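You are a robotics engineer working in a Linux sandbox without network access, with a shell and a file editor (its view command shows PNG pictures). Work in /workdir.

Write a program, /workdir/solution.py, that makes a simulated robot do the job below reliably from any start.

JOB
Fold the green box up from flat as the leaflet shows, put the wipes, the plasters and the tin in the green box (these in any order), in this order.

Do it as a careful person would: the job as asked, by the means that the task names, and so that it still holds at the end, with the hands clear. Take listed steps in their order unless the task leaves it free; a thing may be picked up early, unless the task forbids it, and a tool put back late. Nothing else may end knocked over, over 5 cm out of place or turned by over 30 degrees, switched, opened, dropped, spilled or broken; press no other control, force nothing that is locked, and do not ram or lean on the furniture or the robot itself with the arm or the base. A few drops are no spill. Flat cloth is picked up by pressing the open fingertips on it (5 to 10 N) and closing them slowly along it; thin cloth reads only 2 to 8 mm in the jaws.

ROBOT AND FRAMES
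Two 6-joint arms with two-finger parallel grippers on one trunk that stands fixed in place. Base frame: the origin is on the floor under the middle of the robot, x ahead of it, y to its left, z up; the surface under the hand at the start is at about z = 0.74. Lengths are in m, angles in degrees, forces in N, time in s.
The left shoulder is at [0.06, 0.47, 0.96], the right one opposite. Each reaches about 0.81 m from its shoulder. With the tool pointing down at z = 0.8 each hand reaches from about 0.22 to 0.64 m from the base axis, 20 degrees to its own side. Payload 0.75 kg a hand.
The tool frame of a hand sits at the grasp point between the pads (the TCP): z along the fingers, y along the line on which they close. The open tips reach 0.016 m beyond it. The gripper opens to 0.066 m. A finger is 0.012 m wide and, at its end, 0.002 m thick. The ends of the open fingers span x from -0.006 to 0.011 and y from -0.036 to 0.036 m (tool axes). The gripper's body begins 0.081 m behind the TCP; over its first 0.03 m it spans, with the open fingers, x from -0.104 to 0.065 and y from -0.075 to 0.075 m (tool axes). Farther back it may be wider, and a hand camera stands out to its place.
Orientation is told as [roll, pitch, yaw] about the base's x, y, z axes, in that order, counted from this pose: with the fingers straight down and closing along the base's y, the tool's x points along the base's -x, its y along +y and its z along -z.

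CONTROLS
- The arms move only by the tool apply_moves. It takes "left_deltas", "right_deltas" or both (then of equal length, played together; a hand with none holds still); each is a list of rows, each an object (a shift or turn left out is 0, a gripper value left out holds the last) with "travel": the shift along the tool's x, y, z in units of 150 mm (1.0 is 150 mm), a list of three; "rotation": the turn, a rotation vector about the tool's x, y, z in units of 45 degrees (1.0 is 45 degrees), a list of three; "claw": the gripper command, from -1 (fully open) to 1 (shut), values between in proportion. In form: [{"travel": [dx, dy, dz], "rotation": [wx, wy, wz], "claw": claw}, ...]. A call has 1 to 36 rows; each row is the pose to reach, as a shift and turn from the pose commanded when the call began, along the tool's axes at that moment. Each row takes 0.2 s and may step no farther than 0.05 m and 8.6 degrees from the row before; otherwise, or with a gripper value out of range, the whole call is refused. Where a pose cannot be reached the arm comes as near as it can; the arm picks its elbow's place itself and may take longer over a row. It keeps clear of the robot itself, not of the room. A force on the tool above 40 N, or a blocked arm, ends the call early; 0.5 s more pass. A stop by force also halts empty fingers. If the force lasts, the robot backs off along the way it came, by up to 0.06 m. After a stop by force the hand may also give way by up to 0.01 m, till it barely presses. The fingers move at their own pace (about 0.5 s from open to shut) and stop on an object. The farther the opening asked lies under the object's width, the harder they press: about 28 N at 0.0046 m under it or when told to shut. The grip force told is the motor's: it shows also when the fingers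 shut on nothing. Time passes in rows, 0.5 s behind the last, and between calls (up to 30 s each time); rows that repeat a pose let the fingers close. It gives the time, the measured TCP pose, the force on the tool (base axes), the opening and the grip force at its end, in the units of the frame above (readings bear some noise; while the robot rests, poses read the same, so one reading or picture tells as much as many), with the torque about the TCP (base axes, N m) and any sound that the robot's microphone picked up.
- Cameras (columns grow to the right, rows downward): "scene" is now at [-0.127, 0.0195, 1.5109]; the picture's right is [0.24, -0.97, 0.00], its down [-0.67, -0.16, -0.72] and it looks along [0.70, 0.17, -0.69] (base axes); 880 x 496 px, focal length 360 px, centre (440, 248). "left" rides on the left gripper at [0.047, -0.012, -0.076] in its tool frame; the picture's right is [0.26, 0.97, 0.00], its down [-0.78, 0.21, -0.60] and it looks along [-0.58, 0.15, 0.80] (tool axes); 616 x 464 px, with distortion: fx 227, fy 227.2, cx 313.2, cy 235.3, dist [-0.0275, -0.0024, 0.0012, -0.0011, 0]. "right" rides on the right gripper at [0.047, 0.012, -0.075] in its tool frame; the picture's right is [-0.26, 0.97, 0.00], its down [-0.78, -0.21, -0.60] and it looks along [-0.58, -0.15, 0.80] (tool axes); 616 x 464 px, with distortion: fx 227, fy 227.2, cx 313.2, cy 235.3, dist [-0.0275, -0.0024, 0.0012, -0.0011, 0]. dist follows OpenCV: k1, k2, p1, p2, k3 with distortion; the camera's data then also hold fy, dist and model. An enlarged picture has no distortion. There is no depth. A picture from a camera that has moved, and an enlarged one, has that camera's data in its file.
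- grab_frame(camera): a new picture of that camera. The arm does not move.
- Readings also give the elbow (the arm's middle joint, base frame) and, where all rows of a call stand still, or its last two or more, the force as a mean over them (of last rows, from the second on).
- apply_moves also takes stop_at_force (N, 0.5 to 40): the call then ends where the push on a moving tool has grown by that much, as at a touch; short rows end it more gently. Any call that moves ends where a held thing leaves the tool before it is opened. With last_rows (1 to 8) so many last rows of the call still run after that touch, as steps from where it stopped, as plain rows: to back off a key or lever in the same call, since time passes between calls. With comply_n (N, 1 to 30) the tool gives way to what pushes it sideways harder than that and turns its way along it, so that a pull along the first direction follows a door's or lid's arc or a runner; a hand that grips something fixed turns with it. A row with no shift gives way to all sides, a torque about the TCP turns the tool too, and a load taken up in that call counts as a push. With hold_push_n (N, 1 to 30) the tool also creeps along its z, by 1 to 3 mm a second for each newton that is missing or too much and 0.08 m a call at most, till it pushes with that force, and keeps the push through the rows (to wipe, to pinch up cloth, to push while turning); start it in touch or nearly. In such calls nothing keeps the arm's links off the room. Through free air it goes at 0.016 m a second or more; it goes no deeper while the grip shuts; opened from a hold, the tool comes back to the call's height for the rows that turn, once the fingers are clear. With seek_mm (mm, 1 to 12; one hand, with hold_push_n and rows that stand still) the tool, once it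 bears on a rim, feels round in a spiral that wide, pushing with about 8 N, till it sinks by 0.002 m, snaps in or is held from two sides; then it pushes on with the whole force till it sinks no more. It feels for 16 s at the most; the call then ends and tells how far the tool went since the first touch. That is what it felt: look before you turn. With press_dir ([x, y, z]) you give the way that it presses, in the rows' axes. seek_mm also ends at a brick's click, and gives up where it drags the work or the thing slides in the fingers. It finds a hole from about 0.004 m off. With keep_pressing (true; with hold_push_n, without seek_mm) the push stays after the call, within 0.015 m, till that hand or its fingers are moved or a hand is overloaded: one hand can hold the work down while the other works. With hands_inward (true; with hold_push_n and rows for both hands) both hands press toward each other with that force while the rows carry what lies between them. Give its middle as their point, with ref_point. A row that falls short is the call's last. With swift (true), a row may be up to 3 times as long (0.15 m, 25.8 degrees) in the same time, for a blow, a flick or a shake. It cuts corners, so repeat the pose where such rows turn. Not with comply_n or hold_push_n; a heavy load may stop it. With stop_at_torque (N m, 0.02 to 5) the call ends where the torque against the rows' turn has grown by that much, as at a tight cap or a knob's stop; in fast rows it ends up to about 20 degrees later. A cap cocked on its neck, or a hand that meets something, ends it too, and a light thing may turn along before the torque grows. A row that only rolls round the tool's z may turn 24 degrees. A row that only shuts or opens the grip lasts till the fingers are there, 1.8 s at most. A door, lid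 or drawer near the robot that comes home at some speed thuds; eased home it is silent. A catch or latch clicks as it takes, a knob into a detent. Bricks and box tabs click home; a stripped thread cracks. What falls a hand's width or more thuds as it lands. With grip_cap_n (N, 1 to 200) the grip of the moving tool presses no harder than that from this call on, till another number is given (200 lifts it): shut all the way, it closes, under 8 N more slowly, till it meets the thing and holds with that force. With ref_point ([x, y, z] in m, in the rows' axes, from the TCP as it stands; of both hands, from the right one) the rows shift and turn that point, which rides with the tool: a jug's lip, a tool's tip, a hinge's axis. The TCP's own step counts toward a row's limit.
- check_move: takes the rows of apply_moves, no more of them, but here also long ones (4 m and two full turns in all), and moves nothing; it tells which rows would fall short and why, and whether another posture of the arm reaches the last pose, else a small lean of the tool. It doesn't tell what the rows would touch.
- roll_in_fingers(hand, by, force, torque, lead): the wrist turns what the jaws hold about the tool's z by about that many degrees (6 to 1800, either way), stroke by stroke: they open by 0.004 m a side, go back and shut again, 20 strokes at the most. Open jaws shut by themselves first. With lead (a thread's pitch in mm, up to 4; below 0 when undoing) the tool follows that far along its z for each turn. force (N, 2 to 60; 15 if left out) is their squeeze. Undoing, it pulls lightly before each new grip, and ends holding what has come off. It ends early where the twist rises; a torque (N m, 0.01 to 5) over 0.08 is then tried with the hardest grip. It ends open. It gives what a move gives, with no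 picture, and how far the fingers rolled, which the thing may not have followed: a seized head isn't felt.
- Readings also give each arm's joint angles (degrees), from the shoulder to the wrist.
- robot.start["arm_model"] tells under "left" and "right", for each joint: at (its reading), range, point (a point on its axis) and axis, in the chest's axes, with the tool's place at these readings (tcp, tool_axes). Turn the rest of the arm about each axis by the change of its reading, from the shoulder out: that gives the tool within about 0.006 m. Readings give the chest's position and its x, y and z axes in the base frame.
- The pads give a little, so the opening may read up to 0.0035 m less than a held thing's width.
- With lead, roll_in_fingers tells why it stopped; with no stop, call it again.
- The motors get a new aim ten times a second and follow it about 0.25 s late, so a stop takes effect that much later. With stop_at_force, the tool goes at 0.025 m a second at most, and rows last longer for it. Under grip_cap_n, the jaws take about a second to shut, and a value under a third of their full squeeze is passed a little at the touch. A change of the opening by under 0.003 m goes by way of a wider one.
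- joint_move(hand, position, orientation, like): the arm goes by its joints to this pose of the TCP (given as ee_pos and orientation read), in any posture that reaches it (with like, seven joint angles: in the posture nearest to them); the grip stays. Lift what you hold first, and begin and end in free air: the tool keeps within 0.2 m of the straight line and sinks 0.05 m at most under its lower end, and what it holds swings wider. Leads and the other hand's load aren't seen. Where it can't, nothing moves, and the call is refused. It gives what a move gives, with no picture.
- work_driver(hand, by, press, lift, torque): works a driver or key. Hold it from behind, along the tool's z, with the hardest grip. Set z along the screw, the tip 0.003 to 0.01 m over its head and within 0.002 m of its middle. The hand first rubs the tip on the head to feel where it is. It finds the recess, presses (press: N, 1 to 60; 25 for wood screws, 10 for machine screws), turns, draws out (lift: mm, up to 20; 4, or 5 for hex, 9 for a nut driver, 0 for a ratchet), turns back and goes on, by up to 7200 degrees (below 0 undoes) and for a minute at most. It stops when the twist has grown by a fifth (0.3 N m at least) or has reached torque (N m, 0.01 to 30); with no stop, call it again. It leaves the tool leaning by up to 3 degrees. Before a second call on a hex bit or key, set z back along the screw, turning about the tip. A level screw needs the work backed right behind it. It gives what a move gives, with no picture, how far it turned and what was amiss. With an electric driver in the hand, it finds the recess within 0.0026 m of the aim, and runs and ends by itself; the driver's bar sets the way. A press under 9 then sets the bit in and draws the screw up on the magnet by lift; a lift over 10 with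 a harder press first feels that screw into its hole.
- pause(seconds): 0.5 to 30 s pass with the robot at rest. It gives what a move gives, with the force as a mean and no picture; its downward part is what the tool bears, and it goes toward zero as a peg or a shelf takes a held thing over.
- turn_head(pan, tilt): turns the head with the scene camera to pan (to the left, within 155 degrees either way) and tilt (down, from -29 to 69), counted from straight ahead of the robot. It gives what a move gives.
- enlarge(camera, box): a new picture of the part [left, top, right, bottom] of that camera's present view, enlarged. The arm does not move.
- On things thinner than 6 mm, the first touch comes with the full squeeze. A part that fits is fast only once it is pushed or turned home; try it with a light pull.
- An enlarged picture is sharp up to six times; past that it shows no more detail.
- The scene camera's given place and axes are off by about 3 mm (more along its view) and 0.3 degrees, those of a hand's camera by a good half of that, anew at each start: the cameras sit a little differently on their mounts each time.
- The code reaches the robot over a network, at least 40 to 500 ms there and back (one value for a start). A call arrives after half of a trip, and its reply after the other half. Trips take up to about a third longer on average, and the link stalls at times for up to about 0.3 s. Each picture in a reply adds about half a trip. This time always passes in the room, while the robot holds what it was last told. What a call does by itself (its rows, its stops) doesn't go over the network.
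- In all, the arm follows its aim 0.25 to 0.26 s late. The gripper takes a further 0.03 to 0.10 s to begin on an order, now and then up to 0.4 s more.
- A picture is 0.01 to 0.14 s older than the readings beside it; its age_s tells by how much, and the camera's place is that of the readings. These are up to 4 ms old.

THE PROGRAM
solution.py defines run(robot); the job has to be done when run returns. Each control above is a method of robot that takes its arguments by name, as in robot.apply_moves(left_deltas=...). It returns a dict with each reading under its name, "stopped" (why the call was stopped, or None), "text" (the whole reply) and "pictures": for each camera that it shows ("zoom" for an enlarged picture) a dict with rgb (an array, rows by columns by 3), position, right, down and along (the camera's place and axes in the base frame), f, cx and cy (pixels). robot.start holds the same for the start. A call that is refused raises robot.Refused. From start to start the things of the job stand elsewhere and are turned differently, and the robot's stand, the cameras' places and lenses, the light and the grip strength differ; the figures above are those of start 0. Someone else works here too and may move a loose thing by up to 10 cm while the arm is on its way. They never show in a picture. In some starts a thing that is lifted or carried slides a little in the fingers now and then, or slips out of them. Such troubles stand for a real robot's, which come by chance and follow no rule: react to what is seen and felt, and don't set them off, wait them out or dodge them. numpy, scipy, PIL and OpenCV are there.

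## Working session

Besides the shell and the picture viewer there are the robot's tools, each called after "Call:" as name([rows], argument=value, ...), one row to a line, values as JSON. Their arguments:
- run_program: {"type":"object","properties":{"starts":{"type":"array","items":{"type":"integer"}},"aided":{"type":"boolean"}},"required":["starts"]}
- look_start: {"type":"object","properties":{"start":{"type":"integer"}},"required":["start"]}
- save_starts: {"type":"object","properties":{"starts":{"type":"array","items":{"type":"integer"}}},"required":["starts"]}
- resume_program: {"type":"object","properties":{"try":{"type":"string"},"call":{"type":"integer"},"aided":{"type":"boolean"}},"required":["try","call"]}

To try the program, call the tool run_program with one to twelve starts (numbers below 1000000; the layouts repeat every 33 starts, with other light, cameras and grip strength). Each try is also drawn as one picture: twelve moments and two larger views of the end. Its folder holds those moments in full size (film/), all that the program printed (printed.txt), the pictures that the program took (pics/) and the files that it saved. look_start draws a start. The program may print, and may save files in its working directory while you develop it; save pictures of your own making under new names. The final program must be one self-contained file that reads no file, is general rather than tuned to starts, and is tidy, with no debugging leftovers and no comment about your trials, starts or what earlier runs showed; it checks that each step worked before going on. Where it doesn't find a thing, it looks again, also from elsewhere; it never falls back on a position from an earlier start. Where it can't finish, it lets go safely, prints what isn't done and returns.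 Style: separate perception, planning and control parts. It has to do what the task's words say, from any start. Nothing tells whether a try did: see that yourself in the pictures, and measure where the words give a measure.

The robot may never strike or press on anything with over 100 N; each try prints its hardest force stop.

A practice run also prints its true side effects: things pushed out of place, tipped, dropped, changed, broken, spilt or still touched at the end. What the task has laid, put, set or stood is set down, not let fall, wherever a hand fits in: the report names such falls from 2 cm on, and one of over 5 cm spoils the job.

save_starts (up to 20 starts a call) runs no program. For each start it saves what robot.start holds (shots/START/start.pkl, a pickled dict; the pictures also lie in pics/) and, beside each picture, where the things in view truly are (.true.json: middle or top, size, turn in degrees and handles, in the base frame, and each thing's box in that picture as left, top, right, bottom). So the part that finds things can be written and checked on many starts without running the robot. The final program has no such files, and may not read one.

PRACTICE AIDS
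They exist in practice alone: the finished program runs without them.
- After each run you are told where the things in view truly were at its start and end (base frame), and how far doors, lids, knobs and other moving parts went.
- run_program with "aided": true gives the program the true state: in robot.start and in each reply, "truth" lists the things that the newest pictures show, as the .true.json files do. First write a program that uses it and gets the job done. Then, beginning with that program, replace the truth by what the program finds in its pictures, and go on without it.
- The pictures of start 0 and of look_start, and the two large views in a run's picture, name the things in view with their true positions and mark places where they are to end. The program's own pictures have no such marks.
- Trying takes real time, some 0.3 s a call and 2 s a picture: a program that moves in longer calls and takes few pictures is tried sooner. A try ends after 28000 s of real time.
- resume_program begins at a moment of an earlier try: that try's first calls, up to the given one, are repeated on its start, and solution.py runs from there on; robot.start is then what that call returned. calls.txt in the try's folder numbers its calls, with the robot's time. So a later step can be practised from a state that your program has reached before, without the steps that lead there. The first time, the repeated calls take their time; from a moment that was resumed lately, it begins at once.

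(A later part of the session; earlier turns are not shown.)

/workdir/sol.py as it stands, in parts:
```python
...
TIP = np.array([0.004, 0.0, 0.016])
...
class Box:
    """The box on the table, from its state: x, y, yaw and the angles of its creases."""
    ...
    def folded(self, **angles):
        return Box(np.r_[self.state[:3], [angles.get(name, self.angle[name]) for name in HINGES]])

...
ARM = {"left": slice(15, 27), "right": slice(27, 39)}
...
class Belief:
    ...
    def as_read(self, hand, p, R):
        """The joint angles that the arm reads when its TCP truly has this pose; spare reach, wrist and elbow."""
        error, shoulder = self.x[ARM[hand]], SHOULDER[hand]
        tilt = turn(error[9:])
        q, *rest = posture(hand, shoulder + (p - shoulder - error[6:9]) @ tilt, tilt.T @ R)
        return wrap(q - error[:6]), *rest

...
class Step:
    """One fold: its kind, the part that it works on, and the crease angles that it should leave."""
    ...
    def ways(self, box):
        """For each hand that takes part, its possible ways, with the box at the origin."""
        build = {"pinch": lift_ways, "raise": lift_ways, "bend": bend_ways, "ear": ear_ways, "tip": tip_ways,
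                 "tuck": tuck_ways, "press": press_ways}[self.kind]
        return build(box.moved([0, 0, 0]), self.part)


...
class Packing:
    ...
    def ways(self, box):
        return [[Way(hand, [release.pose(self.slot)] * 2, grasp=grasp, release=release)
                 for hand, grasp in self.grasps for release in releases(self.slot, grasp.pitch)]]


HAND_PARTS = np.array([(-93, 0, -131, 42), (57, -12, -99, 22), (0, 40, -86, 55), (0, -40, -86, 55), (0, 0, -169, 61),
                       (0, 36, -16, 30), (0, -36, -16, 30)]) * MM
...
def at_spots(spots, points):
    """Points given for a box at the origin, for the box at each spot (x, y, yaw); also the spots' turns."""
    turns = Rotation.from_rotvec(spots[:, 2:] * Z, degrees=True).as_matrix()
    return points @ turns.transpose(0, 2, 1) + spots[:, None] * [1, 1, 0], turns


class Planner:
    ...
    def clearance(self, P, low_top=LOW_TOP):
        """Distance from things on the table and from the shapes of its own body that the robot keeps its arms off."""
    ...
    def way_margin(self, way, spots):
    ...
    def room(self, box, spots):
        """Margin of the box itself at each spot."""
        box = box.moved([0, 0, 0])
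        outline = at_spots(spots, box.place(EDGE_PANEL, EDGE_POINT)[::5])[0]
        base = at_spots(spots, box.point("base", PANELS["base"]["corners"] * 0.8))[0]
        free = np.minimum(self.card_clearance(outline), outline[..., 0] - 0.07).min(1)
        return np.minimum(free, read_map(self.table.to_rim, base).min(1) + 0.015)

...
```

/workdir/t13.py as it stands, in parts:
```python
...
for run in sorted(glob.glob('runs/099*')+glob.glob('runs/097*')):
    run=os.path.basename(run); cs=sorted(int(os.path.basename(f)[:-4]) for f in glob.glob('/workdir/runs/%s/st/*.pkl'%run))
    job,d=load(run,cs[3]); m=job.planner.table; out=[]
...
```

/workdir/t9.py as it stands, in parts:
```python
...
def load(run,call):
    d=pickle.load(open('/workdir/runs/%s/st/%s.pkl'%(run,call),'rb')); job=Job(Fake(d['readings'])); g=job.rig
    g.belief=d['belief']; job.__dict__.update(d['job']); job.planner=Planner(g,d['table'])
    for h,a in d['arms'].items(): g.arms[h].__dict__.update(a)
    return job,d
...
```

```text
 258 s  pinch F
 284 s  raise F
 301 s  bend F
 324 s  ear RF
 349 s  ear LF
 393 s  ear LB
 416 s  ear RB
 454 s  tip L
 492 s  tip R
 540 s  calibrating the right arm
 562 s  tuck L
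 661 s  tuck R
 744 s  packing the tin
 771 s  packing the plasters
 800 s  packing the wipes
Done: the box is folded and holds all three goods.

start 2971: the program ran to its end; ended at 673 s after 419 calls; force stops 1, the hardest at 40 N; side effects: none; picture: runs/101_start2971/film.png
truly, at the start (base frame, m): green box middle [0.261, 0.209, 0.741], turned -53.0 degrees; wipes middle [0.376, -0.088, 0.762], turned -48.0 degrees; green box inside top [0.264, 0.212, 0.743], turned -53.0 degrees; plasters middle [0.432, -0.031, 0.759], turned -45.0 degrees; tin middle [0.489, 0.026, 0.761], turned -45.0 degrees; small bamboo board middle [0.436, -0.027, 0.743], turned -45.0 degrees; green box right inner wall middle [0.377, 0.057, 0.741], turned to 0.0 degrees (shut 90.0, open 0.0); green box right wall top middle [0.358, 0.082, 0.741], turned to 0.0 degrees (shut 90.0, open 0.0); green box right front ear middle [0.264, 0.058, 0.741], turned to 0.0 degrees (shut 90.0, open 0.0); green box right outer wall middle [0.338, 0.108, 0.741], turned to 0.0 degrees (shut 90.0, open 0.0); green box back wall middle [0.333, 0.264, 0.741], turned to 0.0 degrees (shut 90.0, open 0.0); green box right back ear middle [0.406, 0.167, 0.741], turned to 0.0 degrees (shut 90.0, open 0.0); orange t-shirt middle [0.614, 0.145, 0.792], its own corners (two of the hem, then the upper outer ends) [[0.673, 0.241, 0.795], [0.725, 0.186, 0.79], [0.682, 0.118, 0.791], [0.589, 0.212, 0.793]], the middle of its top edge [0.69, 0.226, 0.791], 28% lying open; green box left back ear middle [0.257, 0.361, 0.741], turned to 0.0 degrees (shut 90.0, open 0.0); green box front wall middle [0.189, 0.154, 0.741], turned to 0.0 degrees (shut 90.0, open 0.0); folded blue t-shirt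 middle [0.627, 0.144, 0.771], turned -44.0 degrees
truly, at the end (base frame, m): green box middle [0.327, 0.104, 0.741], turned -133.0 degrees; wipes middle [0.376, -0.088, 0.762], turned -48.0 degrees; green box inside top [0.33, 0.102, 0.743], turned -133.0 degrees; plasters middle [0.432, -0.031, 0.759], turned -45.0 degrees; tin middle [0.489, 0.026, 0.761], turned -45.0 degrees; green box front wall middle [0.277, 0.151, 0.77], turned to 76.3 degrees (shut 90.0, open 0.0); green box left front ear middle [0.365, 0.207, 0.775], turned to 77.4 degrees (shut 90.0, open 0.0); green box right front ear middle [0.228, 0.059, 0.775], turned to 78.3 degrees (shut 90.0, open 0.0); green box left back ear middle [0.427, 0.149, 0.775], turned to 78.0 degrees (shut 90.0, open 0.0); green box back wall middle [0.378, 0.058, 0.77], turned to 75.4 degrees (shut 90.0, open 0.0); green box right back ear middle [0.29, 0.001, 0.775], turned to 76.7 degrees (shut 90.0, open 0.0); green box left outer wall middle [0.414, 0.198, 0.742], turned to 0.2 degrees (shut 90.0, open 0.0); green box right outer wall middle [0.241, 0.011, 0.742], turned to 0.3 degrees (shut 90.0, open 0.0); green box left wall top middle [0.436, 0.222, 0.742], turned to -0.0 degrees (shut 90.0, open 0.0); green box right wall top middle [0.219, -0.013, 0.742], turned to -0.0 degrees (shut 90.0, open 0.0); green box left inner wall middle [0.457, 0.245, 0.742], turned to -0.0 degrees (shut 90.0, open 0.0)
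truly, parts that move: green box right inner wall turns from 90 (shut) to 0 (open) degrees: 0 at the start, -0.1 to 0 on the way, -0 at the end; green box right wall top turns from 90 (shut) to 0 (open) degrees: 0 at the start, -0.1 to 0 on the way, -0 at the end; green box right front ear turns from 90 (shut) to 0 (open) degrees: 0 at the start, -6.3 to 152.1 on the way, 78.3 at the end; green box right outer wall turns from 90 (shut) to 0 (open) degrees: 0 at the start, 0 to 0.6 on the way, 0.3 at the end; green box back wall turns from 90 (shut) to 0 (open) degrees: 0 at the start, 0 to 140.6 on the way, 75.4 at the end; green box right back ear turns from 90 (shut) to 0 (open) degrees: 0 at the start, -6.2 to 148.4 on the way, 76.7 at the end; green box left back ear turns from 90 (shut) to 0 (open) degrees: 0 at the start, -6.2 to 151.5 on the way, 78 at the end; green box front wall turns from 90 (shut) to 0 (open) degrees: 0 at the start, 0 to 140.9 on the way, 76.3 at the end
   5 s  calibrating the left arm
  83 s  pinch F
 114 s  pinch F
 145 s  pinch F
 173 s  raise F
 209 s  bend F
 248 s  pinch B
Interrupted (pinch B): stopped in row 6 (left hand): the force on the tool passed its limit at 40 N (the readings are from after the stop); the commanded pose is now the measured one
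 288 s  pinch B
 314 s  pinch B
 340 s  raise B
 358 s  bend B
 382 s  ear RB
 409 s  ear RF
 460 s  ear LB
 479 s  ear LF
 527 s  tip L
Interrupted (tip L): a pose was not reached
 567 s  tip L
Interrupted (tip L): a pose was not reached
 594 s  tip L
Interrupted (tip L): a pose was not reached
 620 s  tip L
Interrupted (tip L): a pose was not reached
 646 s  tip L
Interrupted (tip L): a pose was not reached
Stopped: gave up on: tip L
Not done: folding the box (tip L, tip R, tuck L, tuck R); putting the tin in; putting the plasters in; putting the wipes in

start 2984: the program ran to its end; ended at 797 s after 597 calls; force stops 0; side effects: none; picture: runs/101_start2984/film.png
truly, at the start (base frame, m): green box middle [0.303, 0.196, 0.741], turned -57.0 degrees; wipes middle [0.599, -0.086, 0.762], turned 126.0 degrees; green box inside top [0.306, 0.199, 0.743], turned -57.0 degrees; plasters middle [0.537, -0.137, 0.759], turned 129.0 degrees; tin middle [0.475, -0.188, 0.761], turned 130.0 degrees; green box right inner wall middle [0.406, 0.035, 0.741], turned to 0.0 degrees (shut 90.0, open 0.0); green box right front ear middle [0.294, 0.045, 0.741], turned to 0.0 degrees (shut 90.0, open 0.0); green box right wall top middle [0.389, 0.062, 0.741], turned to 0.0 degrees (shut 90.0, open 0.0); green box right outer wall middle [0.372, 0.089, 0.741], turned to 0.0 degrees (shut 90.0, open 0.0); green box front wall middle [0.227, 0.148, 0.741], turned to 0.0 degrees (shut 90.0, open 0.0); small bamboo board middle [0.533, -0.14, 0.743], turned 130.0 degrees; green box back wall middle [0.379, 0.245, 0.741], turned to 0.0 degrees (shut 90.0, open 0.0); green box right back ear middle [0.444, 0.141, 0.741], turned to 0.0 degrees (shut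 90.0, open 0.0); green box left outer wall middle [0.234, 0.304, 0.741], turned to 0.0 degrees (shut 90.0, open 0.0); green box left front ear middle [0.162, 0.251, 0.741], turned to 0.0 degrees (shut 90.0, open 0.0); green box left back ear middle [0.312, 0.347, 0.741], turned to 0.0 degrees (shut 90.0, open 0.0)
truly, at the end (base frame, m): green box middle [0.351, -0.005, 0.741], turned 4.0 degrees; wipes middle [0.309, -0.008, 0.758], turned -87.0 degrees; green box inside top [0.351, -0.001, 0.743], turned 4.0 degrees; plasters middle [0.367, 0.015, 0.755], turned -86.0 degrees; tin middle [0.415, -0.01, 0.757], turned -75.0 degrees; box leaflet middle [0.478, 0.601, 0.873], turned -43.0 degrees
truly, parts that move: green box right inner wall turns from 90 (shut) to 0 (open) degrees: 0 at the start, 0 to 109.9 on the way, 99.2 at the end; green box right front ear turns from 90 (shut) to 0 (open) degrees: 0 at the start, -4.7 to 152.4 on the way, 89.5 at the end; green box right wall top turns from 90 (shut) to 0 (open) degrees: 0 at the start, 0 to 99.8 on the way, 80 at the end; green box right outer wall turns from 90 (shut) to 0 (open) degrees: 0 at the start, 0 to 94.2 on the way, 89.6 at the end; green box front wall turns from 90 (shut) to 0 (open) degrees: 0 at the start, 0 to 139.5 on the way, 88.7 at the end; green box back wall turns from 90 (shut) to 0 (open) degrees: 0 at the start, 0 to 138.5 on the way, 86.5 at the end; green box right back ear turns from 90 (shut) to 0 (open) degrees: 0 at the start, -3.5 to 151.2 on the way, 89.5 at the end; green box left outer wall turns from 90 (shut) to 0 (open) degrees: 0 at the start, 0 to 94.8 on the way, 89.5 at the end
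   5 s  calibrating the left arm
  49 s  pinch B
  71 s  pinch B
  96 s  pinch B
 118 s  raise B
 135 s  bend B
 154 s  pinch F
 179 s  pinch F
 204 s  pinch F
 227 s  raise F
 243 s  bend F
 262 s  ear RF
 282 s  ear LB
 319 s  ear LF
 338 s  ear RB
 375 s  tip L
 418 s  tip R
 453 s  calibrating the right arm
 475 s  tuck L
 574 s  tuck R
 647 s  packing the tin
 670 s  packing the tin
 705 s  packing the plasters
 736 s  packing the wipes
 744 s  pulling the wipes within reach
 758 s  packing the wipes
Done: the box is folded and holds all three goods.

start 2990: the program ran to its end; ended at 961 s after 622 calls; force stops 0; side effects: none; picture: runs/101_start2990/film.png
truly, at the start (base frame, m): green box middle [0.281, 0.18, 0.741], turned -8.0 degrees; wipes middle [0.438, -0.088, 0.762], turned -49.0 degrees; green box inside top [0.282, 0.183, 0.743], turned -8.0 degrees; plasters middle [0.495, -0.031, 0.759], turned -45.0 degrees; tin middle [0.551, 0.025, 0.761], turned -45.0 degrees; small bamboo board middle [0.498, -0.028, 0.743], turned -45.0 degrees; green box right front ear middle [0.39, 0.074, 0.741], turned to 0.0 degrees (shut 90.0, open 0.0); green box front wall middle [0.269, 0.09, 0.741], turned to 0.0 degrees (shut 90.0, open 0.0); green box back wall middle [0.294, 0.269, 0.741], turned to 0.0 degrees (shut 90.0, open 0.0); green box right back ear middle [0.415, 0.25, 0.741], turned to 0.0 degrees (shut 90.0, open 0.0); green box right outer wall middle [0.408, 0.161, 0.741], turned to 0.0 degrees (shut 90.0, open 0.0); green box right wall top middle [0.44, 0.157, 0.741], turned to 0.0 degrees (shut 90.0, open 0.0); green box right inner wall middle [0.471, 0.152, 0.741], turned to 0.0 degrees (shut 90.0, open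 0.0); green box left back ear middle [0.173, 0.285, 0.741], turned to 0.0 degrees (shut 90.0, open 0.0)
truly, at the end (base frame, m): green box middle [0.34, 0.112, 0.741], turned -35.0 degrees; wipes middle [0.299, 0.123, 0.758], turned -124.0 degrees; green box inside top [0.342, 0.115, 0.743], turned -35.0 degrees; plasters middle [0.361, 0.121, 0.755], turned 66.0 degrees; tin middle [0.388, 0.068, 0.757], turned 12.0 degrees; box leaflet middle [0.488, 0.684, 0.873], turned -45.0 degrees; green box left back ear middle [0.283, 0.197, 0.772], turned to 89.5 degrees (shut 90.0, open 0.0); green box left wall top middle [0.262, 0.166, 0.8], turned to 79.7 degrees (shut 90.0, open 0.0); green box left outer wall middle [0.259, 0.168, 0.771], turned to 89.6 degrees (shut 90.0, open 0.0); green box left inner wall middle [0.265, 0.164, 0.772], turned to 99.4 degrees (shut 90.0, open 0.0)
truly, parts that move: green box right front ear turns from 90 (shut) to 0 (open) degrees: 0 at the start, -5.1 to 151.3 on the way, 89.5 at the end; green box front wall turns from 90 (shut) to 0 (open) degrees: 0 at the start, 0 to 139.8 on the way, 84.8 at the end; green box back wall turns from 90 (shut) to 0 (open) degrees: 0 at the start, 0 to 141.9 on the way, 84.7 at the end; green box right back ear turns from 90 (shut) to 0 (open) degrees: 0 at the start, -10 to 151.4 on the way, 89.5 at the end; green box right outer wall turns from 90 (shut) to 0 (open) degrees: 0 at the start, 0 to 94.7 on the way, 89.5 at the end; green box right wall top turns from 90 (shut) to 0 (open) degrees: 0 at the start, 0 to 99.9 on the way, 81.8 at the end; green box right inner wall turns from 90 (shut) to 0 (open) degrees: 0 at the start, 0 to 109.6 on the way, 97.4 at the end; green box left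 back ear turns from 90 (shut) to 0 (open) degrees: 0 at the start, -10 to 143.6 on the way, 89.5 at the end
   5 s  calibrating the left arm
  64 s  pinch B
  93 s  pinch B
 124 s  pinch B
 154 s  raise B
 174 s  bend B
 198 s  pinch F
 229 s  pinch F
 258 s  pinch F
 289 s  raise F
 310 s  bend F
 334 s  ear LB
 369 s  ear LF
 389 s  ear RF
 432 s  ear RB
 453 s  tip L
 476 s  tip R
 527 s  calibrating the right arm
 552 s  tuck R
 664 s  tuck L
 754 s  packing the tin
 783 s  packing the tin
Interrupted (pack the tin): stopped in row 8 (left hand): the held thing left the tool; the commanded pose is now the measured one
 817 s  packing the tin
 827 s  packing the tin
 857 s  packing the plasters
 884 s  packing the wipes
 905 s  packing the wipes
Done: the box is folded and holds all three goods.

start 2976: the program ran to its end; ended at 853 s after 578 calls; force stops 2, the hardest at 40 N; side effects: none; picture: runs/101_start2976/film.png
truly, at the start (base frame, m): green box middle [0.51, 0.05, 0.741], turned -92.0 degrees; wipes middle [0.353, -0.259, 0.762], turned -96.0 degrees; green box inside top [0.514, 0.049, 0.743], turned -92.0 degrees; plasters middle [0.433, -0.262, 0.759], turned -93.0 degrees; tin middle [0.513, -0.266, 0.761], turned -92.0 degrees; green box front wall middle [0.42, 0.053, 0.741], turned to 0.0 degrees (shut 90.0, open 0.0); green box right front ear middle [0.417, -0.069, 0.741], turned to 0.0 degrees (shut 90.0, open 0.0); green box left front ear middle [0.426, 0.175, 0.741], turned to 0.0 degrees (shut 90.0, open 0.0); green box right outer wall middle [0.506, -0.078, 0.741], turned to 0.0 degrees (shut 90.0, open 0.0); green box right wall top middle [0.504, -0.11, 0.741], turned to 0.0 degrees (shut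 90.0, open 0.0); green box left outer wall middle [0.515, 0.177, 0.741], turned to 0.0 degrees (shut 90.0, open 0.0); green box right inner wall middle [0.503, -0.142, 0.741], turned to 0.0 degrees (shut 90.0, open 0.0); green box left wall top middle [0.516, 0.209, 0.741], turned to 0.0 degrees (shut 90.0, open 0.0); green box back wall middle [0.601, 0.046, 0.741], turned to 0.0 degrees (shut 90.0, open 0.0); green box right back ear middle [0.595, -0.076, 0.741], turned to 0.0 degrees (shut 90.0, open 0.0); green box left inner wall middle [0.517, 0.241, 0.741], turned to 0.0 degrees (shut 90.0, open 0.0)
truly, at the end (base frame, m): green box middle [0.427, 0.018, 0.741], turned 3.0 degrees; wipes middle [0.467, 0.024, 0.758], turned 91.0 degrees; green box inside top [0.427, 0.022, 0.743], turned 3.0 degrees; plasters middle [0.411, 0.002, 0.755], turned -90.0 degrees; tin middle [0.362, 0.027, 0.757], turned 93.0 degrees; black-banded bottle middle [0.295, 0.765, 0.785], turned 0.0 degrees; small bamboo board middle [0.438, -0.263, 0.743], turned -92.0 degrees; teal-banded bottle middle [0.365, 0.79, 0.785], turned 0.0 degrees
truly, parts that move: green box front wall turns from 90 (shut) to 0 (open) degrees: 0 at the start, 0 to 139.3 on the way, 87.4 at the end; green box right front ear turns from 90 (shut) to 0 (open) degrees: 0 at the start, -4.5 to 152.1 on the way, 89.5 at the end; green box left front ear turns from 90 (shut) to 0 (open) degrees: 0 at the start, -4.5 to 151 on the way, 89.5 at the end; green box right outer wall turns from 90 (shut) to 0 (open) degrees: 0 at the start, -0.2 to 94.6 on the way, 89.5 at the end; green box right wall top turns from 90 (shut) to 0 (open) degrees: 0 at the start, 0 to 99.9 on the way, 82 at the end; green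 box left outer wall turns from 90 (shut) to 0 (open) degrees: 0 at the start, 0 to 94.3 on the way, 89.6 at the end; green box right inner wall turns from 90 (shut) to 0 (open) degrees: 0 at the start, -0.1 to 98.7 on the way, 97.2 at the end; green box left wall top turns from 90 (shut) to 0 (open) degrees: 0 at the start, -0.1 to 98.9 on the way, 80.5 at the end
   5 s  calibrating the left arm
  54 s  pinch F
  84 s  pinch F
 111 s  pinch F
 135 s  pinch F
Interrupted (pinch F): stopped in row 6 (left hand): the force on the tool passed its limit at 40 N (the readings are from after the stop); the commanded pose is now the measured one
 174 s  bend F
 218 s  pinch B
Interrupted (pinch B): stopped in row 6 (left hand): the force on the tool passed its limit at 40 N (the readings are from after the stop); the commanded pose is now the measured one
 252 s  pinch B
 277 s  pinch B
 305 s  raise B
 322 s  bend B
 350 s  ear LF
 375 s  ear RB
 398 s  ear LB
 442 s  ear RF
 460 s  tip L
 505 s  tip R
 526 s  calibrating the right arm
 551 s  tuck L
 644 s  tuck R
 723 s  packing the tin
 746 s  packing the tin
 785 s  packing the plasters
 813 s  packing the wipes
Done: the box is folded and holds all three goods.
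```

```bash
cd /workdir; ls runs/101_start2971 runs/101_start2971/film; grep -n -i "reach" runs/101_start2971/calls.txt | cut -c1-600 | head -20; cat tile.py; cat t9.py; cat dv.py
```

```text
runs/101_start2971:
calls.txt
film
film.png
pics
printed.txt
solution.py

runs/101_start2971/film:
00_0s.png
01_30s.png
02_61s.png
03_98s.png
04_125s.png
05_184s.png
06_232s.png
07_321s.png
08_402s.png
09_545s.png
10_616s.png
11_673s.png
import sys,cv2,numpy as np
def tile(ims,cols,scale=1.0,labels=None):
    out=[]
    for i,im in enumerate(ims):
        im=cv2.resize(im,None,fx=scale,fy=scale,interpolation=cv2.INTER_AREA) if scale!=1 else im.copy()
        if labels: cv2.putText(im,str(labels[i]),(5,20),0,0.6,(0,255,255),2)
        out.append(im)
    h=max(i.shape[0] for i in out); w=max(i.shape[1] for i in out)
    rows=(len(out)+cols-1)//cols
    T=np.zeros((rows*h,cols*w,3),np.uint8)
    for i,im in enumerate(out):
        r,c=divmod(i,cols); T[r*h:r*h+im.shape[0],c*w:c*w+im.shape[1]]=im
    return T
if __name__=='__main__':
    out,cols,scale=sys.argv[1],int(sys.argv[2]),float(sys.argv[3])
    fs=sys.argv[4:]
    cv2.imwrite(out,tile([cv2.imread(f) for f in fs],cols,scale,[f.split('/')[-1][:-4] if 'shots' not in f else f.split('/')[1] for f in fs]))
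from tv import *
import pickle,sys,sol
class Fake:
    def __init__(s,r): s.start=r
def load(run,call):
    d=pickle.load(open('/workdir/runs/%s/st/%s.pkl'%(run,call),'rb')); job=Job(Fake(d['readings'])); g=job.rig
    g.belief=d['belief']; job.__dict__.update(d['job']); job.planner=Planner(g,d['table'])
    for h,a in d['arms'].items(): g.arms[h].__dict__.update(a)
    return job,d
if __name__=='__main__':
    job,d=load('091_start25',490); P=job.planner
    t=d['T']['tin']; th=Thing('tin',np.array(GOODS['tin'])*MM,np.array(t['centre']),np.eye(3)); print(th.p,{k:v.p for k,v in job.things.items()}, job.rig.belief.x[ARM['left']].round(3))
    for pitch in (24,34,42,50):
      for spin in range(0,360,30):
        g=Grasp(th,spin,pitch,0,0.018); p,R=g.pose(th); h=g.hover(th,TRAVEL_Z)[0]
        m=P.pose_margin('left',np.array([p,h]),np.array([R,R]),HAND_PARTS[4:5])[0]
        pts=g.points(th); room=P.clearance(pts,np.where(gripper_points(0)[:,2]<-0.06,LOW_TOP,0)).min(); apart=min(b.distance(pts).min() for b in [job.box]+[v for k,v in job.things.items() if k!='tin'])
        if m>-0.03: print(pitch,spin,'m%.0f room%.0f apart%.0f low%.0f'%(m*1e3,room*1e3,apart*1e3,(pts[:,2].min()-TABLE_Z)*1e3),g.fits,job.rig.belief.as_read('left',p-R@TIP,R)[0].round())
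      for spin in range(0,360,30):
        g=Grasp(th,spin,-pitch,0,0.018); p,R=g.pose(th); h=g.hover(th,TRAVEL_Z)[0]
        m=P.pose_margin('left',np.array([p,h]),np.array([R,R]),HAND_PARTS[4:5])[0]
        pts=g.points(th); room=P.clearance(pts,np.where(gripper_points(0)[:,2]<-0.06,LOW_TOP,0)).min(); apart=min(b.distance(pts).min() for b in [job.box]+[v for k,v in job.things.items() if k!='tin'])
        if m>-0.03: print(-pitch,spin,'m%.0f room%.0f apart%.0f low%.0f'%(m*1e3,room*1e3,apart*1e3,(pts[:,2].min()-TABLE_Z)*1e3),g.fits,job.rig.belief.as_read('left',p-R@TIP,R)[0].round())
"""dev harness for sol.py: logs against truth, saves looks, resume"""
import os,sys,pickle,traceback,time,glob
import sol
from sol import *
from tv import true_box,SHORT,draw
from tile import tile
class Spy:
    def __init__(s,robot):
        s.robot=robot; s.start=robot.start; s.Refused=robot.Refused; s.T={}; s.calls=0; s.time=0; s.seen=[]; s.note(robot.start); s._ang=[]; s.raw=[]; s.job=None; s.trace=False
    def note(s,o):
        if o.get('truth') is not None: s.seen=[t['name'] for t in o.get('truth',[])]
        for t in o.get('truth',[]): s.T[t['name']]=t
    def __getattr__(s,name):
        f=getattr(s.robot,name)
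        def call(**kw):
            try: o=f(**kw)
            except s.Refused as e: s.calls+=1; print('  !! refused',s.calls,str(e)[:200]); raise
            s.calls+=1; s.note(o)
            if 'left_ee_pos' in o:
                s.time=o['time']
                e=[(k,v) for k,v in o.items() if not k.startswith(('left','right','chest','head','stops so')) and k not in('text','time','stopped','truth','pictures')]
                if o.get('stopped'): print('  !! stop',s.calls,str(o['stopped'])[:110],*['%s%s'%(a.hand[0],np.round((np.array(o[a.hand+'_ee_pos'])-a.aim[0])*1000)) for a in s.job.rig.arms.values() if a.pressing])
                e=[x for x in e if not x[0].startswith('stopped in')]
                if e: print('  !!',s.calls,str(e)[:330])
                if name=='apply_moves' and any('reach' in k for k in o): print('  !!',s.calls,[(k,v) for k,v in o.items() if 'reach' in k])
                if name=='apply_moves' and 'green box' in s.T:
                    h='left' if 'left_deltas' in kw else 'right'; b=true_box(s.T)
                    tabs=' '.join('%stab(%.1f,%.1f)'%(e,*Section(b,e).measure(b.point(e+'i',X*SIGN[e]*0.222))) for e in 'LR' if b.angle[e+'t']>20)
                    open('trace.txt','a').write('%d %s %s w%.1f g%.0f F%.0f,%.0f,%.0f %s %s\n'%(s.calls,h[0],np.round(s.job.rig.arms[h].pose[0]*1000,1),o[h+'_gripper_width']*1000,o[h+'_grip_force'],*o[h+'_wrist_force'],s.angles(),tabs))
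                if s.trace and name=='apply_moves':
                    h='left' if 'left_deltas' in kw else 'right'
                    ang=s.angles().split(' '); new=[x for x in ang if x not in getattr(s,'_ang',[])]; s._ang=ang
                    print(' .',s.calls,h[0],'w%.1f g%.0f'%(o[h+'_gripper_width']*1000,o[h+'_grip_force']),'F%.0f,%.0f,%.0f'%tuple(o[h+'_wrist_force']),*new)
            return o
        return call
    def angles(s):
        if 'green box' not in s.T: return ''
        b=true_box(s.T); t=s.T['green box']
        return '(%.0f,%.0f,%d%s) '%(b.p[0]*1000,b.p[1]*1000,b.yaw,' T%d'%t['tilt'] if t['tilt']>1 else '')+' '.join('%s%.0f%s'%(k,v,'' if 'green box '+LONG[k] in s.seen else '?') for k,v in b.angle.items() if abs(v)>3)
LONG={v:k for k,v in SHORT.items()}
def errors(box,T):
    if 'green box' not in T: return ''
    t=true_box(T); x=t.state.copy()
    if abs(wrap(box.yaw-x[2]))>90:
        sw=str.maketrans('FBLR','BFRL'); x=np.r_[x[:2],x[2]+180,[t.angle[h.translate(sw)] for h in HINGES]]
    e=box.state-x; a=dict(zip(HINGES,e[3:]))
    for m in 'LR': a[m+'i']+=a.pop(m+'t')
    return 'err %.1f %.1f %.1f '%(e[0]*1000,e[1]*1000,wrap(e[2]))+' '.join('%s%+.0f'%(k,v) for k,v in a.items() if abs(v)>2.5)
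def shape(box): return '(%.0f,%.0f,%.0f) '%(box.p[0]*1000,box.p[1]*1000,box.yaw)+' '.join('%s%.0f'%(k,v) for k,v in box.angle.items() if abs(v)>3)
def save(job):
    spy=job.rig.robot; os.makedirs('st',exist_ok=True); g=job.rig
    d=dict(belief=g.belief,arms={h:{k:v for k,v in a.__dict__.items() if k!='rig'} for h,a in g.arms.items()},readings={k:v for k,v in g.readings.items() if k!='pictures'},T=spy.T,table=job.planner and job.planner.table,
           job={k:v for k,v in job.__dict__.items() if k not in('rig','left','right','planner')})
    pickle.dump(d,open('st/%d.pkl'%spy.calls,'wb'))
def wrapf(owner,name,before=None,after=None):
    f=getattr(owner,name)
    def g(*a,**k):
        if before: before(*a,**k)
        r=f(*a,**k)
        if after: after(r,*a,**k)
        return r
    setattr(owner,name,g)
def make(robot,run=None,call=None,trace=()):
    spy=Spy(robot); job=spy.job=Job(spy); os.makedirs('looks',exist_ok=True); last={}
    init=Picture.__init__
    def pinit(self,data,source,reading=None): init(self,data,source,reading); self.data=data
    Picture.__init__=pinit
    def sighted(r,prior,pics,changed=(),reaches=None):
        print('   see',spy.calls,'%s'%''.join(p.source[0] for p in pics),'s%.0f d%.2f'%(r.score,r.doubt),*r.wrong,errors(r.box,spy.T))
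        pickle.dump(dict(prior=prior,T=spy.T,changed=changed,reaches=reaches,post=r.belief,pics=[({k:(cv2.imencode('.png',v)[1] if k=='rgb' else v) for k,v in p.data.items()},p.source,p.reading) for p in pics]),open('looks/%d.pkl'%spy.calls,'wb'))
    wrapf(sol,'sight_box',after=sighted)
    def head(kind,txt):
        spy.trace=kind in trace; print(last.get('at',spy.calls),'t%.0f'%spy.time,kind,txt,'|',spy.angles(),flush=True)
    def at(j,*a): last['at']=spy.calls; save(j)
    wrapf(SagModel,'learn',after=lambda r,m,aim,p,R,*a:r or print('  !! resync',spy.calls,m.hand,np.round((p-chain(m.hand,aim)[0])*1000)))
    wrapf(Job,'next_fold',before=at)
    wrapf(Job,'fold',before=lambda j,s,w:head(s.kind,'%s %s'%(s.part,w.options or '')))
    wrapf(Job,'tuck',before=lambda j,s,w:head(s.kind,'%s %s'%(s.part,w[1].options)))
    wrapf(Job,'move_box',before=lambda j,w,p:head('move','%s -> %s'%(w.options,np.round(p[-1]*[1000,1000,1]))))
    wrapf(Job,'calibrate',after=lambda r,j,a:None if last.get(a.hand) else (last.update({a.hand:1}),print('  calib',a.hand,np.round(j.rig.belief.x[ARM[a.hand]]*([1]*6+[1000]*3+[1]*3),1))))
    wrapf(Job,'next_transfer',before=at)
    wrapf(Job,'transfer',before=lambda j,s,w:head('pack','%s %s spin%d p%d r%d w%.0f slot%s'%(s.thing.name,w.hand,w.options['grasp'].spin,w.options['grasp'].pitch,w.options['grasp'].roll,w.options['grasp'].opening*1000,np.round(s.slot.p[:2]*1000))))
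    def thing_log(tag,r,**d):
        th,su=r; t=spy.T.get(th.name); e=''
        if t: e='%s y%+.0f'%(np.round((th.p-t['centre'])*1000,1),0 if th.round else wrap(th.yaw-t['yaw'],180))+(' tilt%.0f/%d'%(th.tilt,t['tilt']) if th.tilt>3 or t['tilt']>1 else '')+('' if th.name in spy.seen else '?')
        print('   %s'%tag,spy.calls,th.name,d['pic'].source[0],'%.2f'%su,e)
        p=d.pop('pic'); pickle.dump(dict(d,result=r,T=spy.T,pic=({k:(cv2.imencode('.png',v)[1] if k=='rgb' else v) for k,v in p.data.items()},p.source,p.p,p.R)),open('things/%d.pkl'%spy.calls,'wb'))
    os.makedirs('things',exist_ok=True)
    wrapf(sol,'sight_thing',before=lambda *a:last.update(inner=1),after=lambda r,n,place,pic,box:(last.update(inner=0),thing_log('find',r,place=place,pic=pic,box=box)))
    wrapf(sol,'fit_thing',after=lambda r,g,sp,views,box:None if last.get('inner') else thing_log('hand' if sp is IN_HAND else 'rest' if sp is AT_REST else 'put ',r,guess=g,spread=sp,pic=views[0].pic,box=box))
    def inbox(r,arm,pose):
        b=true_box(spy.T); print('   set',spy.calls,*['%s%s%s'%(n[0],np.round((np.array(spy.T[n]['centre'])-b.p)@b.R*1000).astype(int),'y%.0f'%wrap(spy.T[n]['yaw']-b.yaw-90,180) if n!='tin' else '') for n in GOODS if n in spy.T and np.linalg.norm(spy.T[n]['centre']-b.p)<0.12])
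    wrapf(sol,'set_down',after=inbox)
    job.head=head
    if run:
        d=pickle.load(open('/workdir/runs/%s/st/%d.pkl'%(run,call),'rb')); spy.calls=call; g=job.rig
        g.belief=d['belief']; g.readings=d['readings']; spy.T=d['T']; job.__dict__.update(d['job']); job.planner=Planner(g,d['table']); last.update(left=1)
        for h,a in d['arms'].items(): g.arms[h].__dict__.update(a)
        g.picture('scene'); job.survey=lambda:None
    Job.head=staticmethod(head); del job.head
    return spy,job
def main(robot,run=None,call=None,trace=(),only=None):
    real=sys.stdout; sys.stdout=open('log.txt','w',buffering=1)
    spy,job=make(robot,run,call,trace)
    if run: del job.survey; Job.survey=lambda s:None
    try: only(job) if only else job.run()
    except Exception: traceback.print_exc(file=sys.stdout)
    save(job); print('END',spy.calls,'t%.0f'%spy.time,spy.angles(),flush=True)
    sys.stdout=real; print(*[l[:130] for l in open('log.txt').read().splitlines() if l.startswith(('Inter','Stop','Left','Not','Done','END','Trace','INT'))][-8:],sep='\n')
```

View /workdir/runs/101_start2971/film.png

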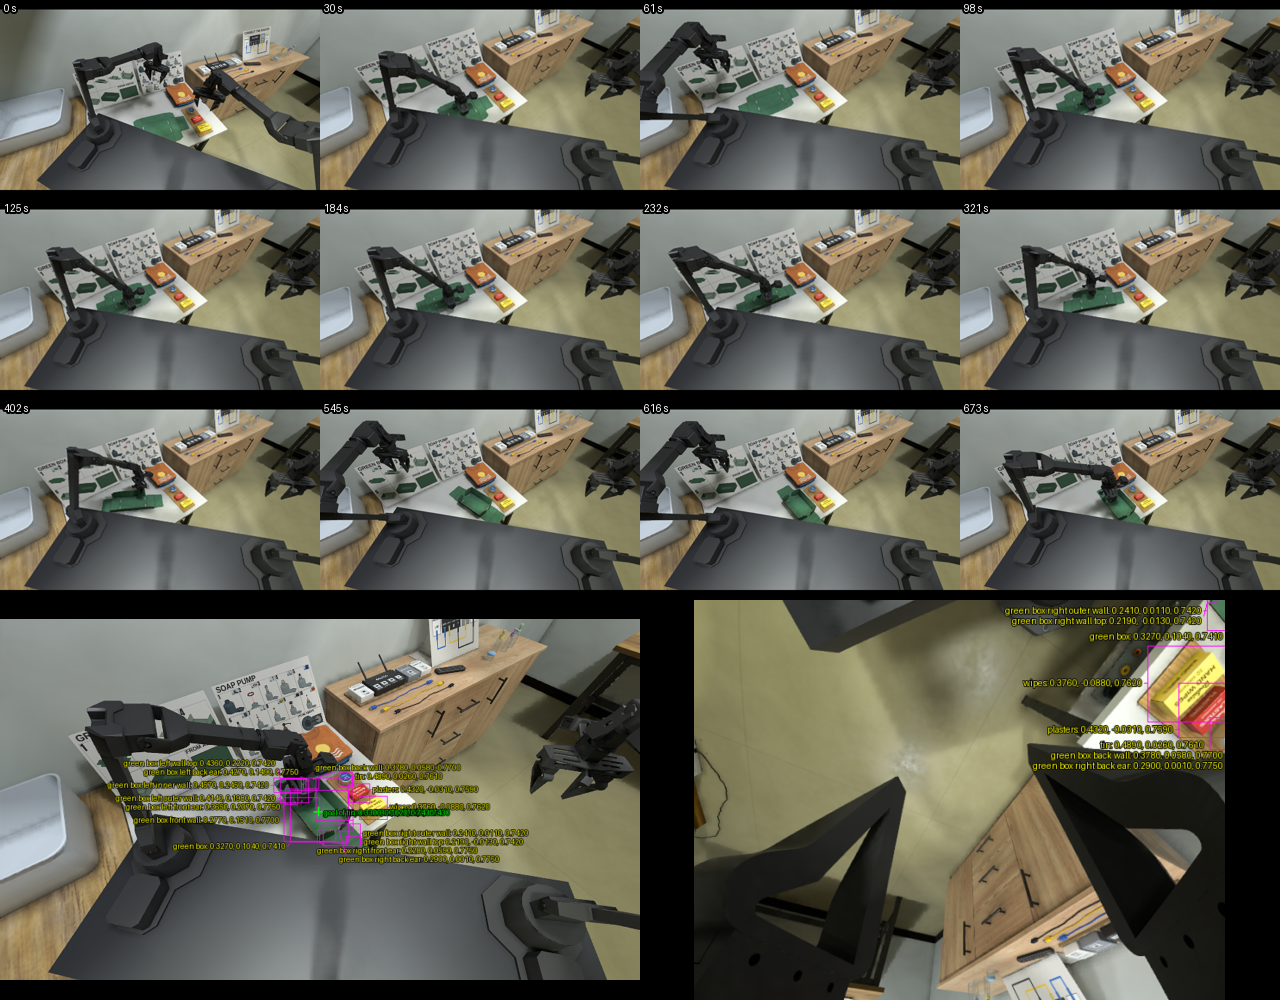

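```bash
cd /workdir; awk '$0 ~ /5[2-4][0-9]\./' runs/101_start2971/calls.txt | cut -c1-200 | head -30; sed -n 325,345p runs/101_start2971/calls.txt | cut -c1-250; grep -h -i "reach" runs/09[479]*/log.txt | cut -c1-260 | head -40
```

```text
320 522.6 s apply_moves
321 523.8 s apply_moves
322 525.0 s apply_moves
323 526.6 s apply_moves
324 526.9 s enlarge
325 527.4 s grab_frame
326 530.7 s apply_moves
327 531.0 s enlarge
328 531.4 s grab_frame
329 533.0 s apply_moves
330 534.0 s apply_moves
331 535.6 s apply_moves
332 536.8 s apply_moves
333 538.0 s apply_moves
334 539.0 s apply_moves
335 542.9 s apply_moves
336 543.9 s joint_move
337 545.2 s turn_head
338 545.5 s grab_frame
339 546.0 s enlarge
340 549.8 s apply_moves
325 527.4 s grab_frame
326 530.7 s apply_moves
327 531.0 s enlarge
328 531.4 s grab_frame
329 533.0 s apply_moves
330 534.0 s apply_moves
331 535.6 s apply_moves
332 536.8 s apply_moves
333 538.0 s apply_moves
334 539.0 s apply_moves
335 542.9 s apply_moves
336 543.9 s joint_move
337 545.2 s turn_head
338 545.5 s grab_frame
339 546.0 s enlarge
340 549.8 s apply_moves
341 550.1 s grab_frame
342 555.9 s apply_moves
343 556.2 s enlarge
344 556.6 s grab_frame
345 558.1 s apply_moves
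  !! 153 [('left hand out of reach, approached as far as the arm can', "row 11 (row 11: the arm would meet the robot's body; short by 0.004 m and 0.0 degrees)")]
Interrupted (bend B): a pose was not reached
  !! 156 [('left hand out of reach, approached as far as the arm can', "row 1 (row 1: the arm would meet the robot's body; short by 0.013 m and 1.0 degrees)")]
 850 s  pulling the wipes within reach
 896 s  pulling the wipes within reach
 939 s  pulling the wipes within reach
Left for now: gave up on: pulling the wipes within reach
Left for now: gave up on: pulling the wipes within reach
  !! 93 [('left hand out of reach, approached as far as the arm can', "row 4 (row 4: the arm would meet the robot's body; short by 0.004 m and 0.0 degrees)")]
Interrupted (bend B): a pose was not reached
  !! 96 [('left hand out of reach, approached as far as the arm can', "row 1 (row 1: the arm would meet the robot's body; short by 0.018 m and 1.0 degrees)")]
  !! 135 [('left hand out of reach, approached as far as the arm can', "row 2 (row 2: the arm would meet the robot's body; short by 0.004 m and 1.0 degrees)")]
Interrupted (pinch F): a pose was not reached
Interrupted (tuck L): out of reach
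 921 s  pulling the wipes within reach
  !! 111 [('left hand out of reach, approached as far as the arm can', "row 1 (row 1: the arm can't take that pose from this posture; short by 0.0 m and 5.0 degrees)")]
Interrupted (tuck L): out of reach
  !! 130 [('left hand out of reach, approached as far as the arm can', "row 3 (row 3: the arm would meet the robot's body; short by 0.003 m and 0.0 degrees)")]
Interrupted (pinch F): a pose was not reached
  !! 288 [('left hand out of reach, approached as far as the arm can', "row 3 (row 3: the arm would meet the robot's body; short by 0.005 m and 0.0 degrees)")]
Interrupted (tip L): a pose was not reached
  !! 100 [('left hand out of reach, approached as far as the arm can', "row 3 (row 3: the arm would meet the robot's body; short by 0.003 m and 0.0 degrees)")]
Interrupted (bend B): a pose was not reached
  !! 103 [('left hand out of reach, approached as far as the arm can', "row 1 (row 1: the arm would meet the robot's body; short by 0.022 m and 1.0 degrees)")]
  !! 120 [('left hand out of reach, approached as far as the arm can', "row 10 (row 10: the arm would meet the robot's body; short by 0.005 m and 0.0 degrees)")]
Interrupted (bend B): a pose was not reached
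  !! 123 [('left hand out of reach, approached as far as the arm can', "row 1 (row 1: the arm would meet the robot's body; short by 0.026 m and 2.0 degrees)")]
  !! 384 [('left hand out of reach, approached as far as the arm can', "row 1 (row 1: the arm would meet the robot's body; short by 0.027 m and 0.0 degrees)")]
Interrupted (tip R): a pose was not reached
  !! 118 [('left hand out of reach, approached as far as the arm can', "row 2 (row 2: the arm would meet the robot's body; short by 0.006 m and 1.0 degrees)")]
Interrupted (pinch F): a pose was not reached
 742 s  pulling the wipes within reach
 749 s  pulling the wipes within reach
```

```bash
cd /workdir; cat > t16.py <<'E'
from t9 import *
import glob
run=sorted(glob.glob('runs/094_start34*'))[0].split('/')[1]
cs=sorted(int(f.split('/')[-1][:-4]) for f in glob.glob('runs/%s/st/*.pkl'%run))
job,d=load(run,cs[5]); P=job.planner
job.rig.belief.x[ARM['left']]=0
box=Box(np.r_[0.327,0.104,-133,np.zeros(12)]).folded(F=76,B=76,LF=77,LB=77,RF=77,RB=77)
for end in 'LR':
  for way in Step('tip',end,{}).ways(box)[0]:
    p,t=at_spots(box.state[None,:3],way.points); R=(t[:,None]@way.axes)[0]; p=p[0]
    print(end,way.options,'margin %.0f'%(P.way_margin(way,box.state[None,:3])[0]*1000))
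    q,spare,wrist,elbow=job.rig.belief.as_read('left',p-R@TIP,R)
    C=p[:,None]+HAND_PARTS[:,:3]@np.swapaxes(R,-1,-2); room=P.clearance(C)-HAND_PARTS[:,3]
    for k in range(len(p)): print('   ',(p[k]*1000).round(),q[k].round(),'sp%.0f'%(spare[k]*1000),(room[k]*1000).round(),'wrist',(wrist[k]*1000).round(),'elb',(elbow[k]*1000).round())
E
python3 t16.py; ls *.py | tr '\n' ' '; grep -l "cm.pkl" *.py; grep -n "reach" runs/09[79]*/log.txt | grep -B1 -A0 "tip" | head
```

```text
L {'wall': 'F'} margin 5
    [246. 137. 855.] [ 81.  24. 105. -40.  74. 153.] sp192 [153.  54.  33.  71.  98.  35.  88.] wrist [ 124.   65. 1018.] elb [  88.  294. 1209.]
    [292. 164. 763.] [ 74.  35. 110. -49.  59. 161.] sp212 [ 95.  41.   2.  60.  15.  70. 121.] wrist [169.  93. 926.] elb [ 122.  258. 1172.]
    [303. 176. 796.] [ 60.  19. 120. -29.  40. 137.] sp251 [154.  87.  44. 108. 101.  83. 128.] wrist [ 236.  164. 1001.] elb [ 137.  337. 1225.]
    [322. 197. 817.] [ 40.  13. 122.  16.  36.  85.] sp262 [179. 153.  93. 138. 165. 105. 131.] wrist [ 318.  252. 1026.] elb [ 156.  388. 1239.]
    [345. 222. 825.] [ 21.  21. 117.  45.  55.  49.] sp240 [112. 198. 133. 115. 146. 132. 110.] wrist [399. 339. 998.] elb [ 211.  412. 1220.]
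    [369. 247. 817.] [  9.  37. 106.  55.  78.  37.] sp195 [ 70. 174. 148.  91.  62. 157.  94.] wrist [465. 409. 922.] elb [ 287.  436. 1162.]
L {'wall': 'B'} margin -89
    [365.  25. 855.] [ 67.  73.  11. -36. 120.  97.] sp-18 [183.  84.  99.  69. 135.  83.  43.] wrist [ 302. -102. 1018.] elb [186. 173. 990.]
    [390.  73. 763.] [ 63.  69.  39. -33.  99. 107.] sp17 [ 92.   9.  35. -23.  43.  51. -16.] wrist [327. -54. 926.] elb [ 197.  202. 1014.]
    [401.  85. 796.] [ 54.  53.  54. -13.  86.  95.] sp43 [116.  70.  70.  28. 111.  61.  -7.] wrist [ 393.   18. 1001.] elb [ 224.  248. 1092.]
    [420. 105. 817.] [41. 49. 58.  9. 84. 77.] sp49 [100. 119.  88.  54. 136.  69.  14.] wrist [ 475.  105. 1026.] elb [ 259.  295. 1112.]
    [443. 131. 825.] [29. 55. 51. 30. 94. 61.] sp36 [ 50. 133.  64.  53. 116.  59.  22.] wrist [556. 192. 998.] elb [ 305.  333. 1082.]
    [467. 156. 817.] [ 20.  74.  27.  50. 113.  57.] sp6 [-24. 109.  28.  22.  44.  31.  13.] wrist [622. 263. 922.] elb [346. 364. 983.]
R {'wall': 'F'} margin -56
    [289. 183. 855.] [  29.   14.  124.   54.   56. -146.] sp268 [177. 179. 160. 101. 181. 141.  87.] wrist [ 352.  310. 1018.] elb [ 173.  408. 1238.]
    [264. 135. 763.] [  38.   29.  123.   71.   44. -160.] sp265 [ 88. 143. 108.  50. 111. 108.  57.] wrist [327. 262. 926.] elb [ 218.  347. 1192.]
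    [253. 123. 796.] [  54.   18.  122.   27.   30. -109.] sp259 [ 82. 124.  86.  33. 109.  90.  44.] wrist [ 261.  190. 1001.] elb [ 146.  350. 1228.]
    [234. 103. 817.] [ 72.  20. 111. -18.  46. -58.] sp214 [ 63. 113.  61.  25. 102.  66.  23.] wrist [ 179.  103. 1026.] elb [ 109.  319. 1222.]
    [211.  77. 825.] [ 85.  33.  93. -34.  73. -44.] sp148 [13. 98. 26. 15. 79. 38. -1.] wrist [ 98.  16. 998.] elb [  78.  255. 1177.]
    [187.  52. 817.] [ 93.  53.  71. -44.  99. -44.] sp79 [-61.  72. -19. -15.  19.   9. -26.] wrist [ 32. -55. 922.] elb [  45.  194. 1090.]
R {'wall': 'B'} margin -333
    [408.  71. 855.] [ 35.  55.  48.  38.  96. -95.] sp30 [183.  91.  69.  99. 135.  43.  84.] wrist [ 530.  143. 1018.] elb [ 290.  310. 1083.]
    [362.  44. 763.] [  40.   59.   59.   40.   81. -101.] sp52 [ 92.  34. -23.  35.  44. -16.  54.] wrist [485. 115. 926.] elb [ 281.  286. 1065.]
    [351.  32. 796.] [ 50.  52.  57.  17.  81. -80.] sp48 [115.  85.  28.  70. 111.  -9.  58.] wrist [ 418.   44. 1001.] elb [ 235.  261. 1099.]
    [332.  11. 817.] [ 62.  58.  40.  -5.  95. -61.] sp19 [100. 128.  54.  85. 136.  13.  67.] wrist [ 336.  -44. 1026.] elb [ 195.  218. 1068.]
    [309. -14. 825.] [ 72.  75.  11. -27. 119. -56.] sp-27 [ 55. 139.  52.  59. 116.  22.  49.] wrist [ 255. -131.  998.] elb [163. 154. 980.]
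    [285. -39. 817.] [ 79.  82.  11. -47. 128. -55.] sp-79 [  9. 105.  22.  11.  35.  14.  18.] wrist [ 189. -201.  922.] elb [133.  93. 939.]
build.py ctl.py dev.py dv.py e1.py ed.py ex3.py ex4.py ex5.py ex6.py g1.py kin.py lib.py lk.py off.py sol.py solution.py stub.py summ.py t1.py t10.py t11.py t12.py t13.py t14.py t15.py t16.py t2.py t3.py t4.py t5.py t6.py t7.py t8.py t9.py th.py tile.py top.py tv.py vis.py xp.py t6.py
runs/099_start2003/log.txt:72:  !! 288 [('left hand out of reach, approached as far as the arm can', "row 3 (row 3: the arm would meet the robot's body; short by 0.005 m and 0.0 degrees)")]
runs/099_start2003/log.txt:74:Interrupted (tip L): a pose was not reached
--
runs/099_start2008/log.txt:98:  !! 384 [('left hand out of reach, approached as far as the arm can', "row 1 (row 1: the arm would meet the robot's body; short by 0.027 m and 0.0 degrees)")]
runs/099_start2008/log.txt:100:Interrupted (tip R): a pose was not reached
```

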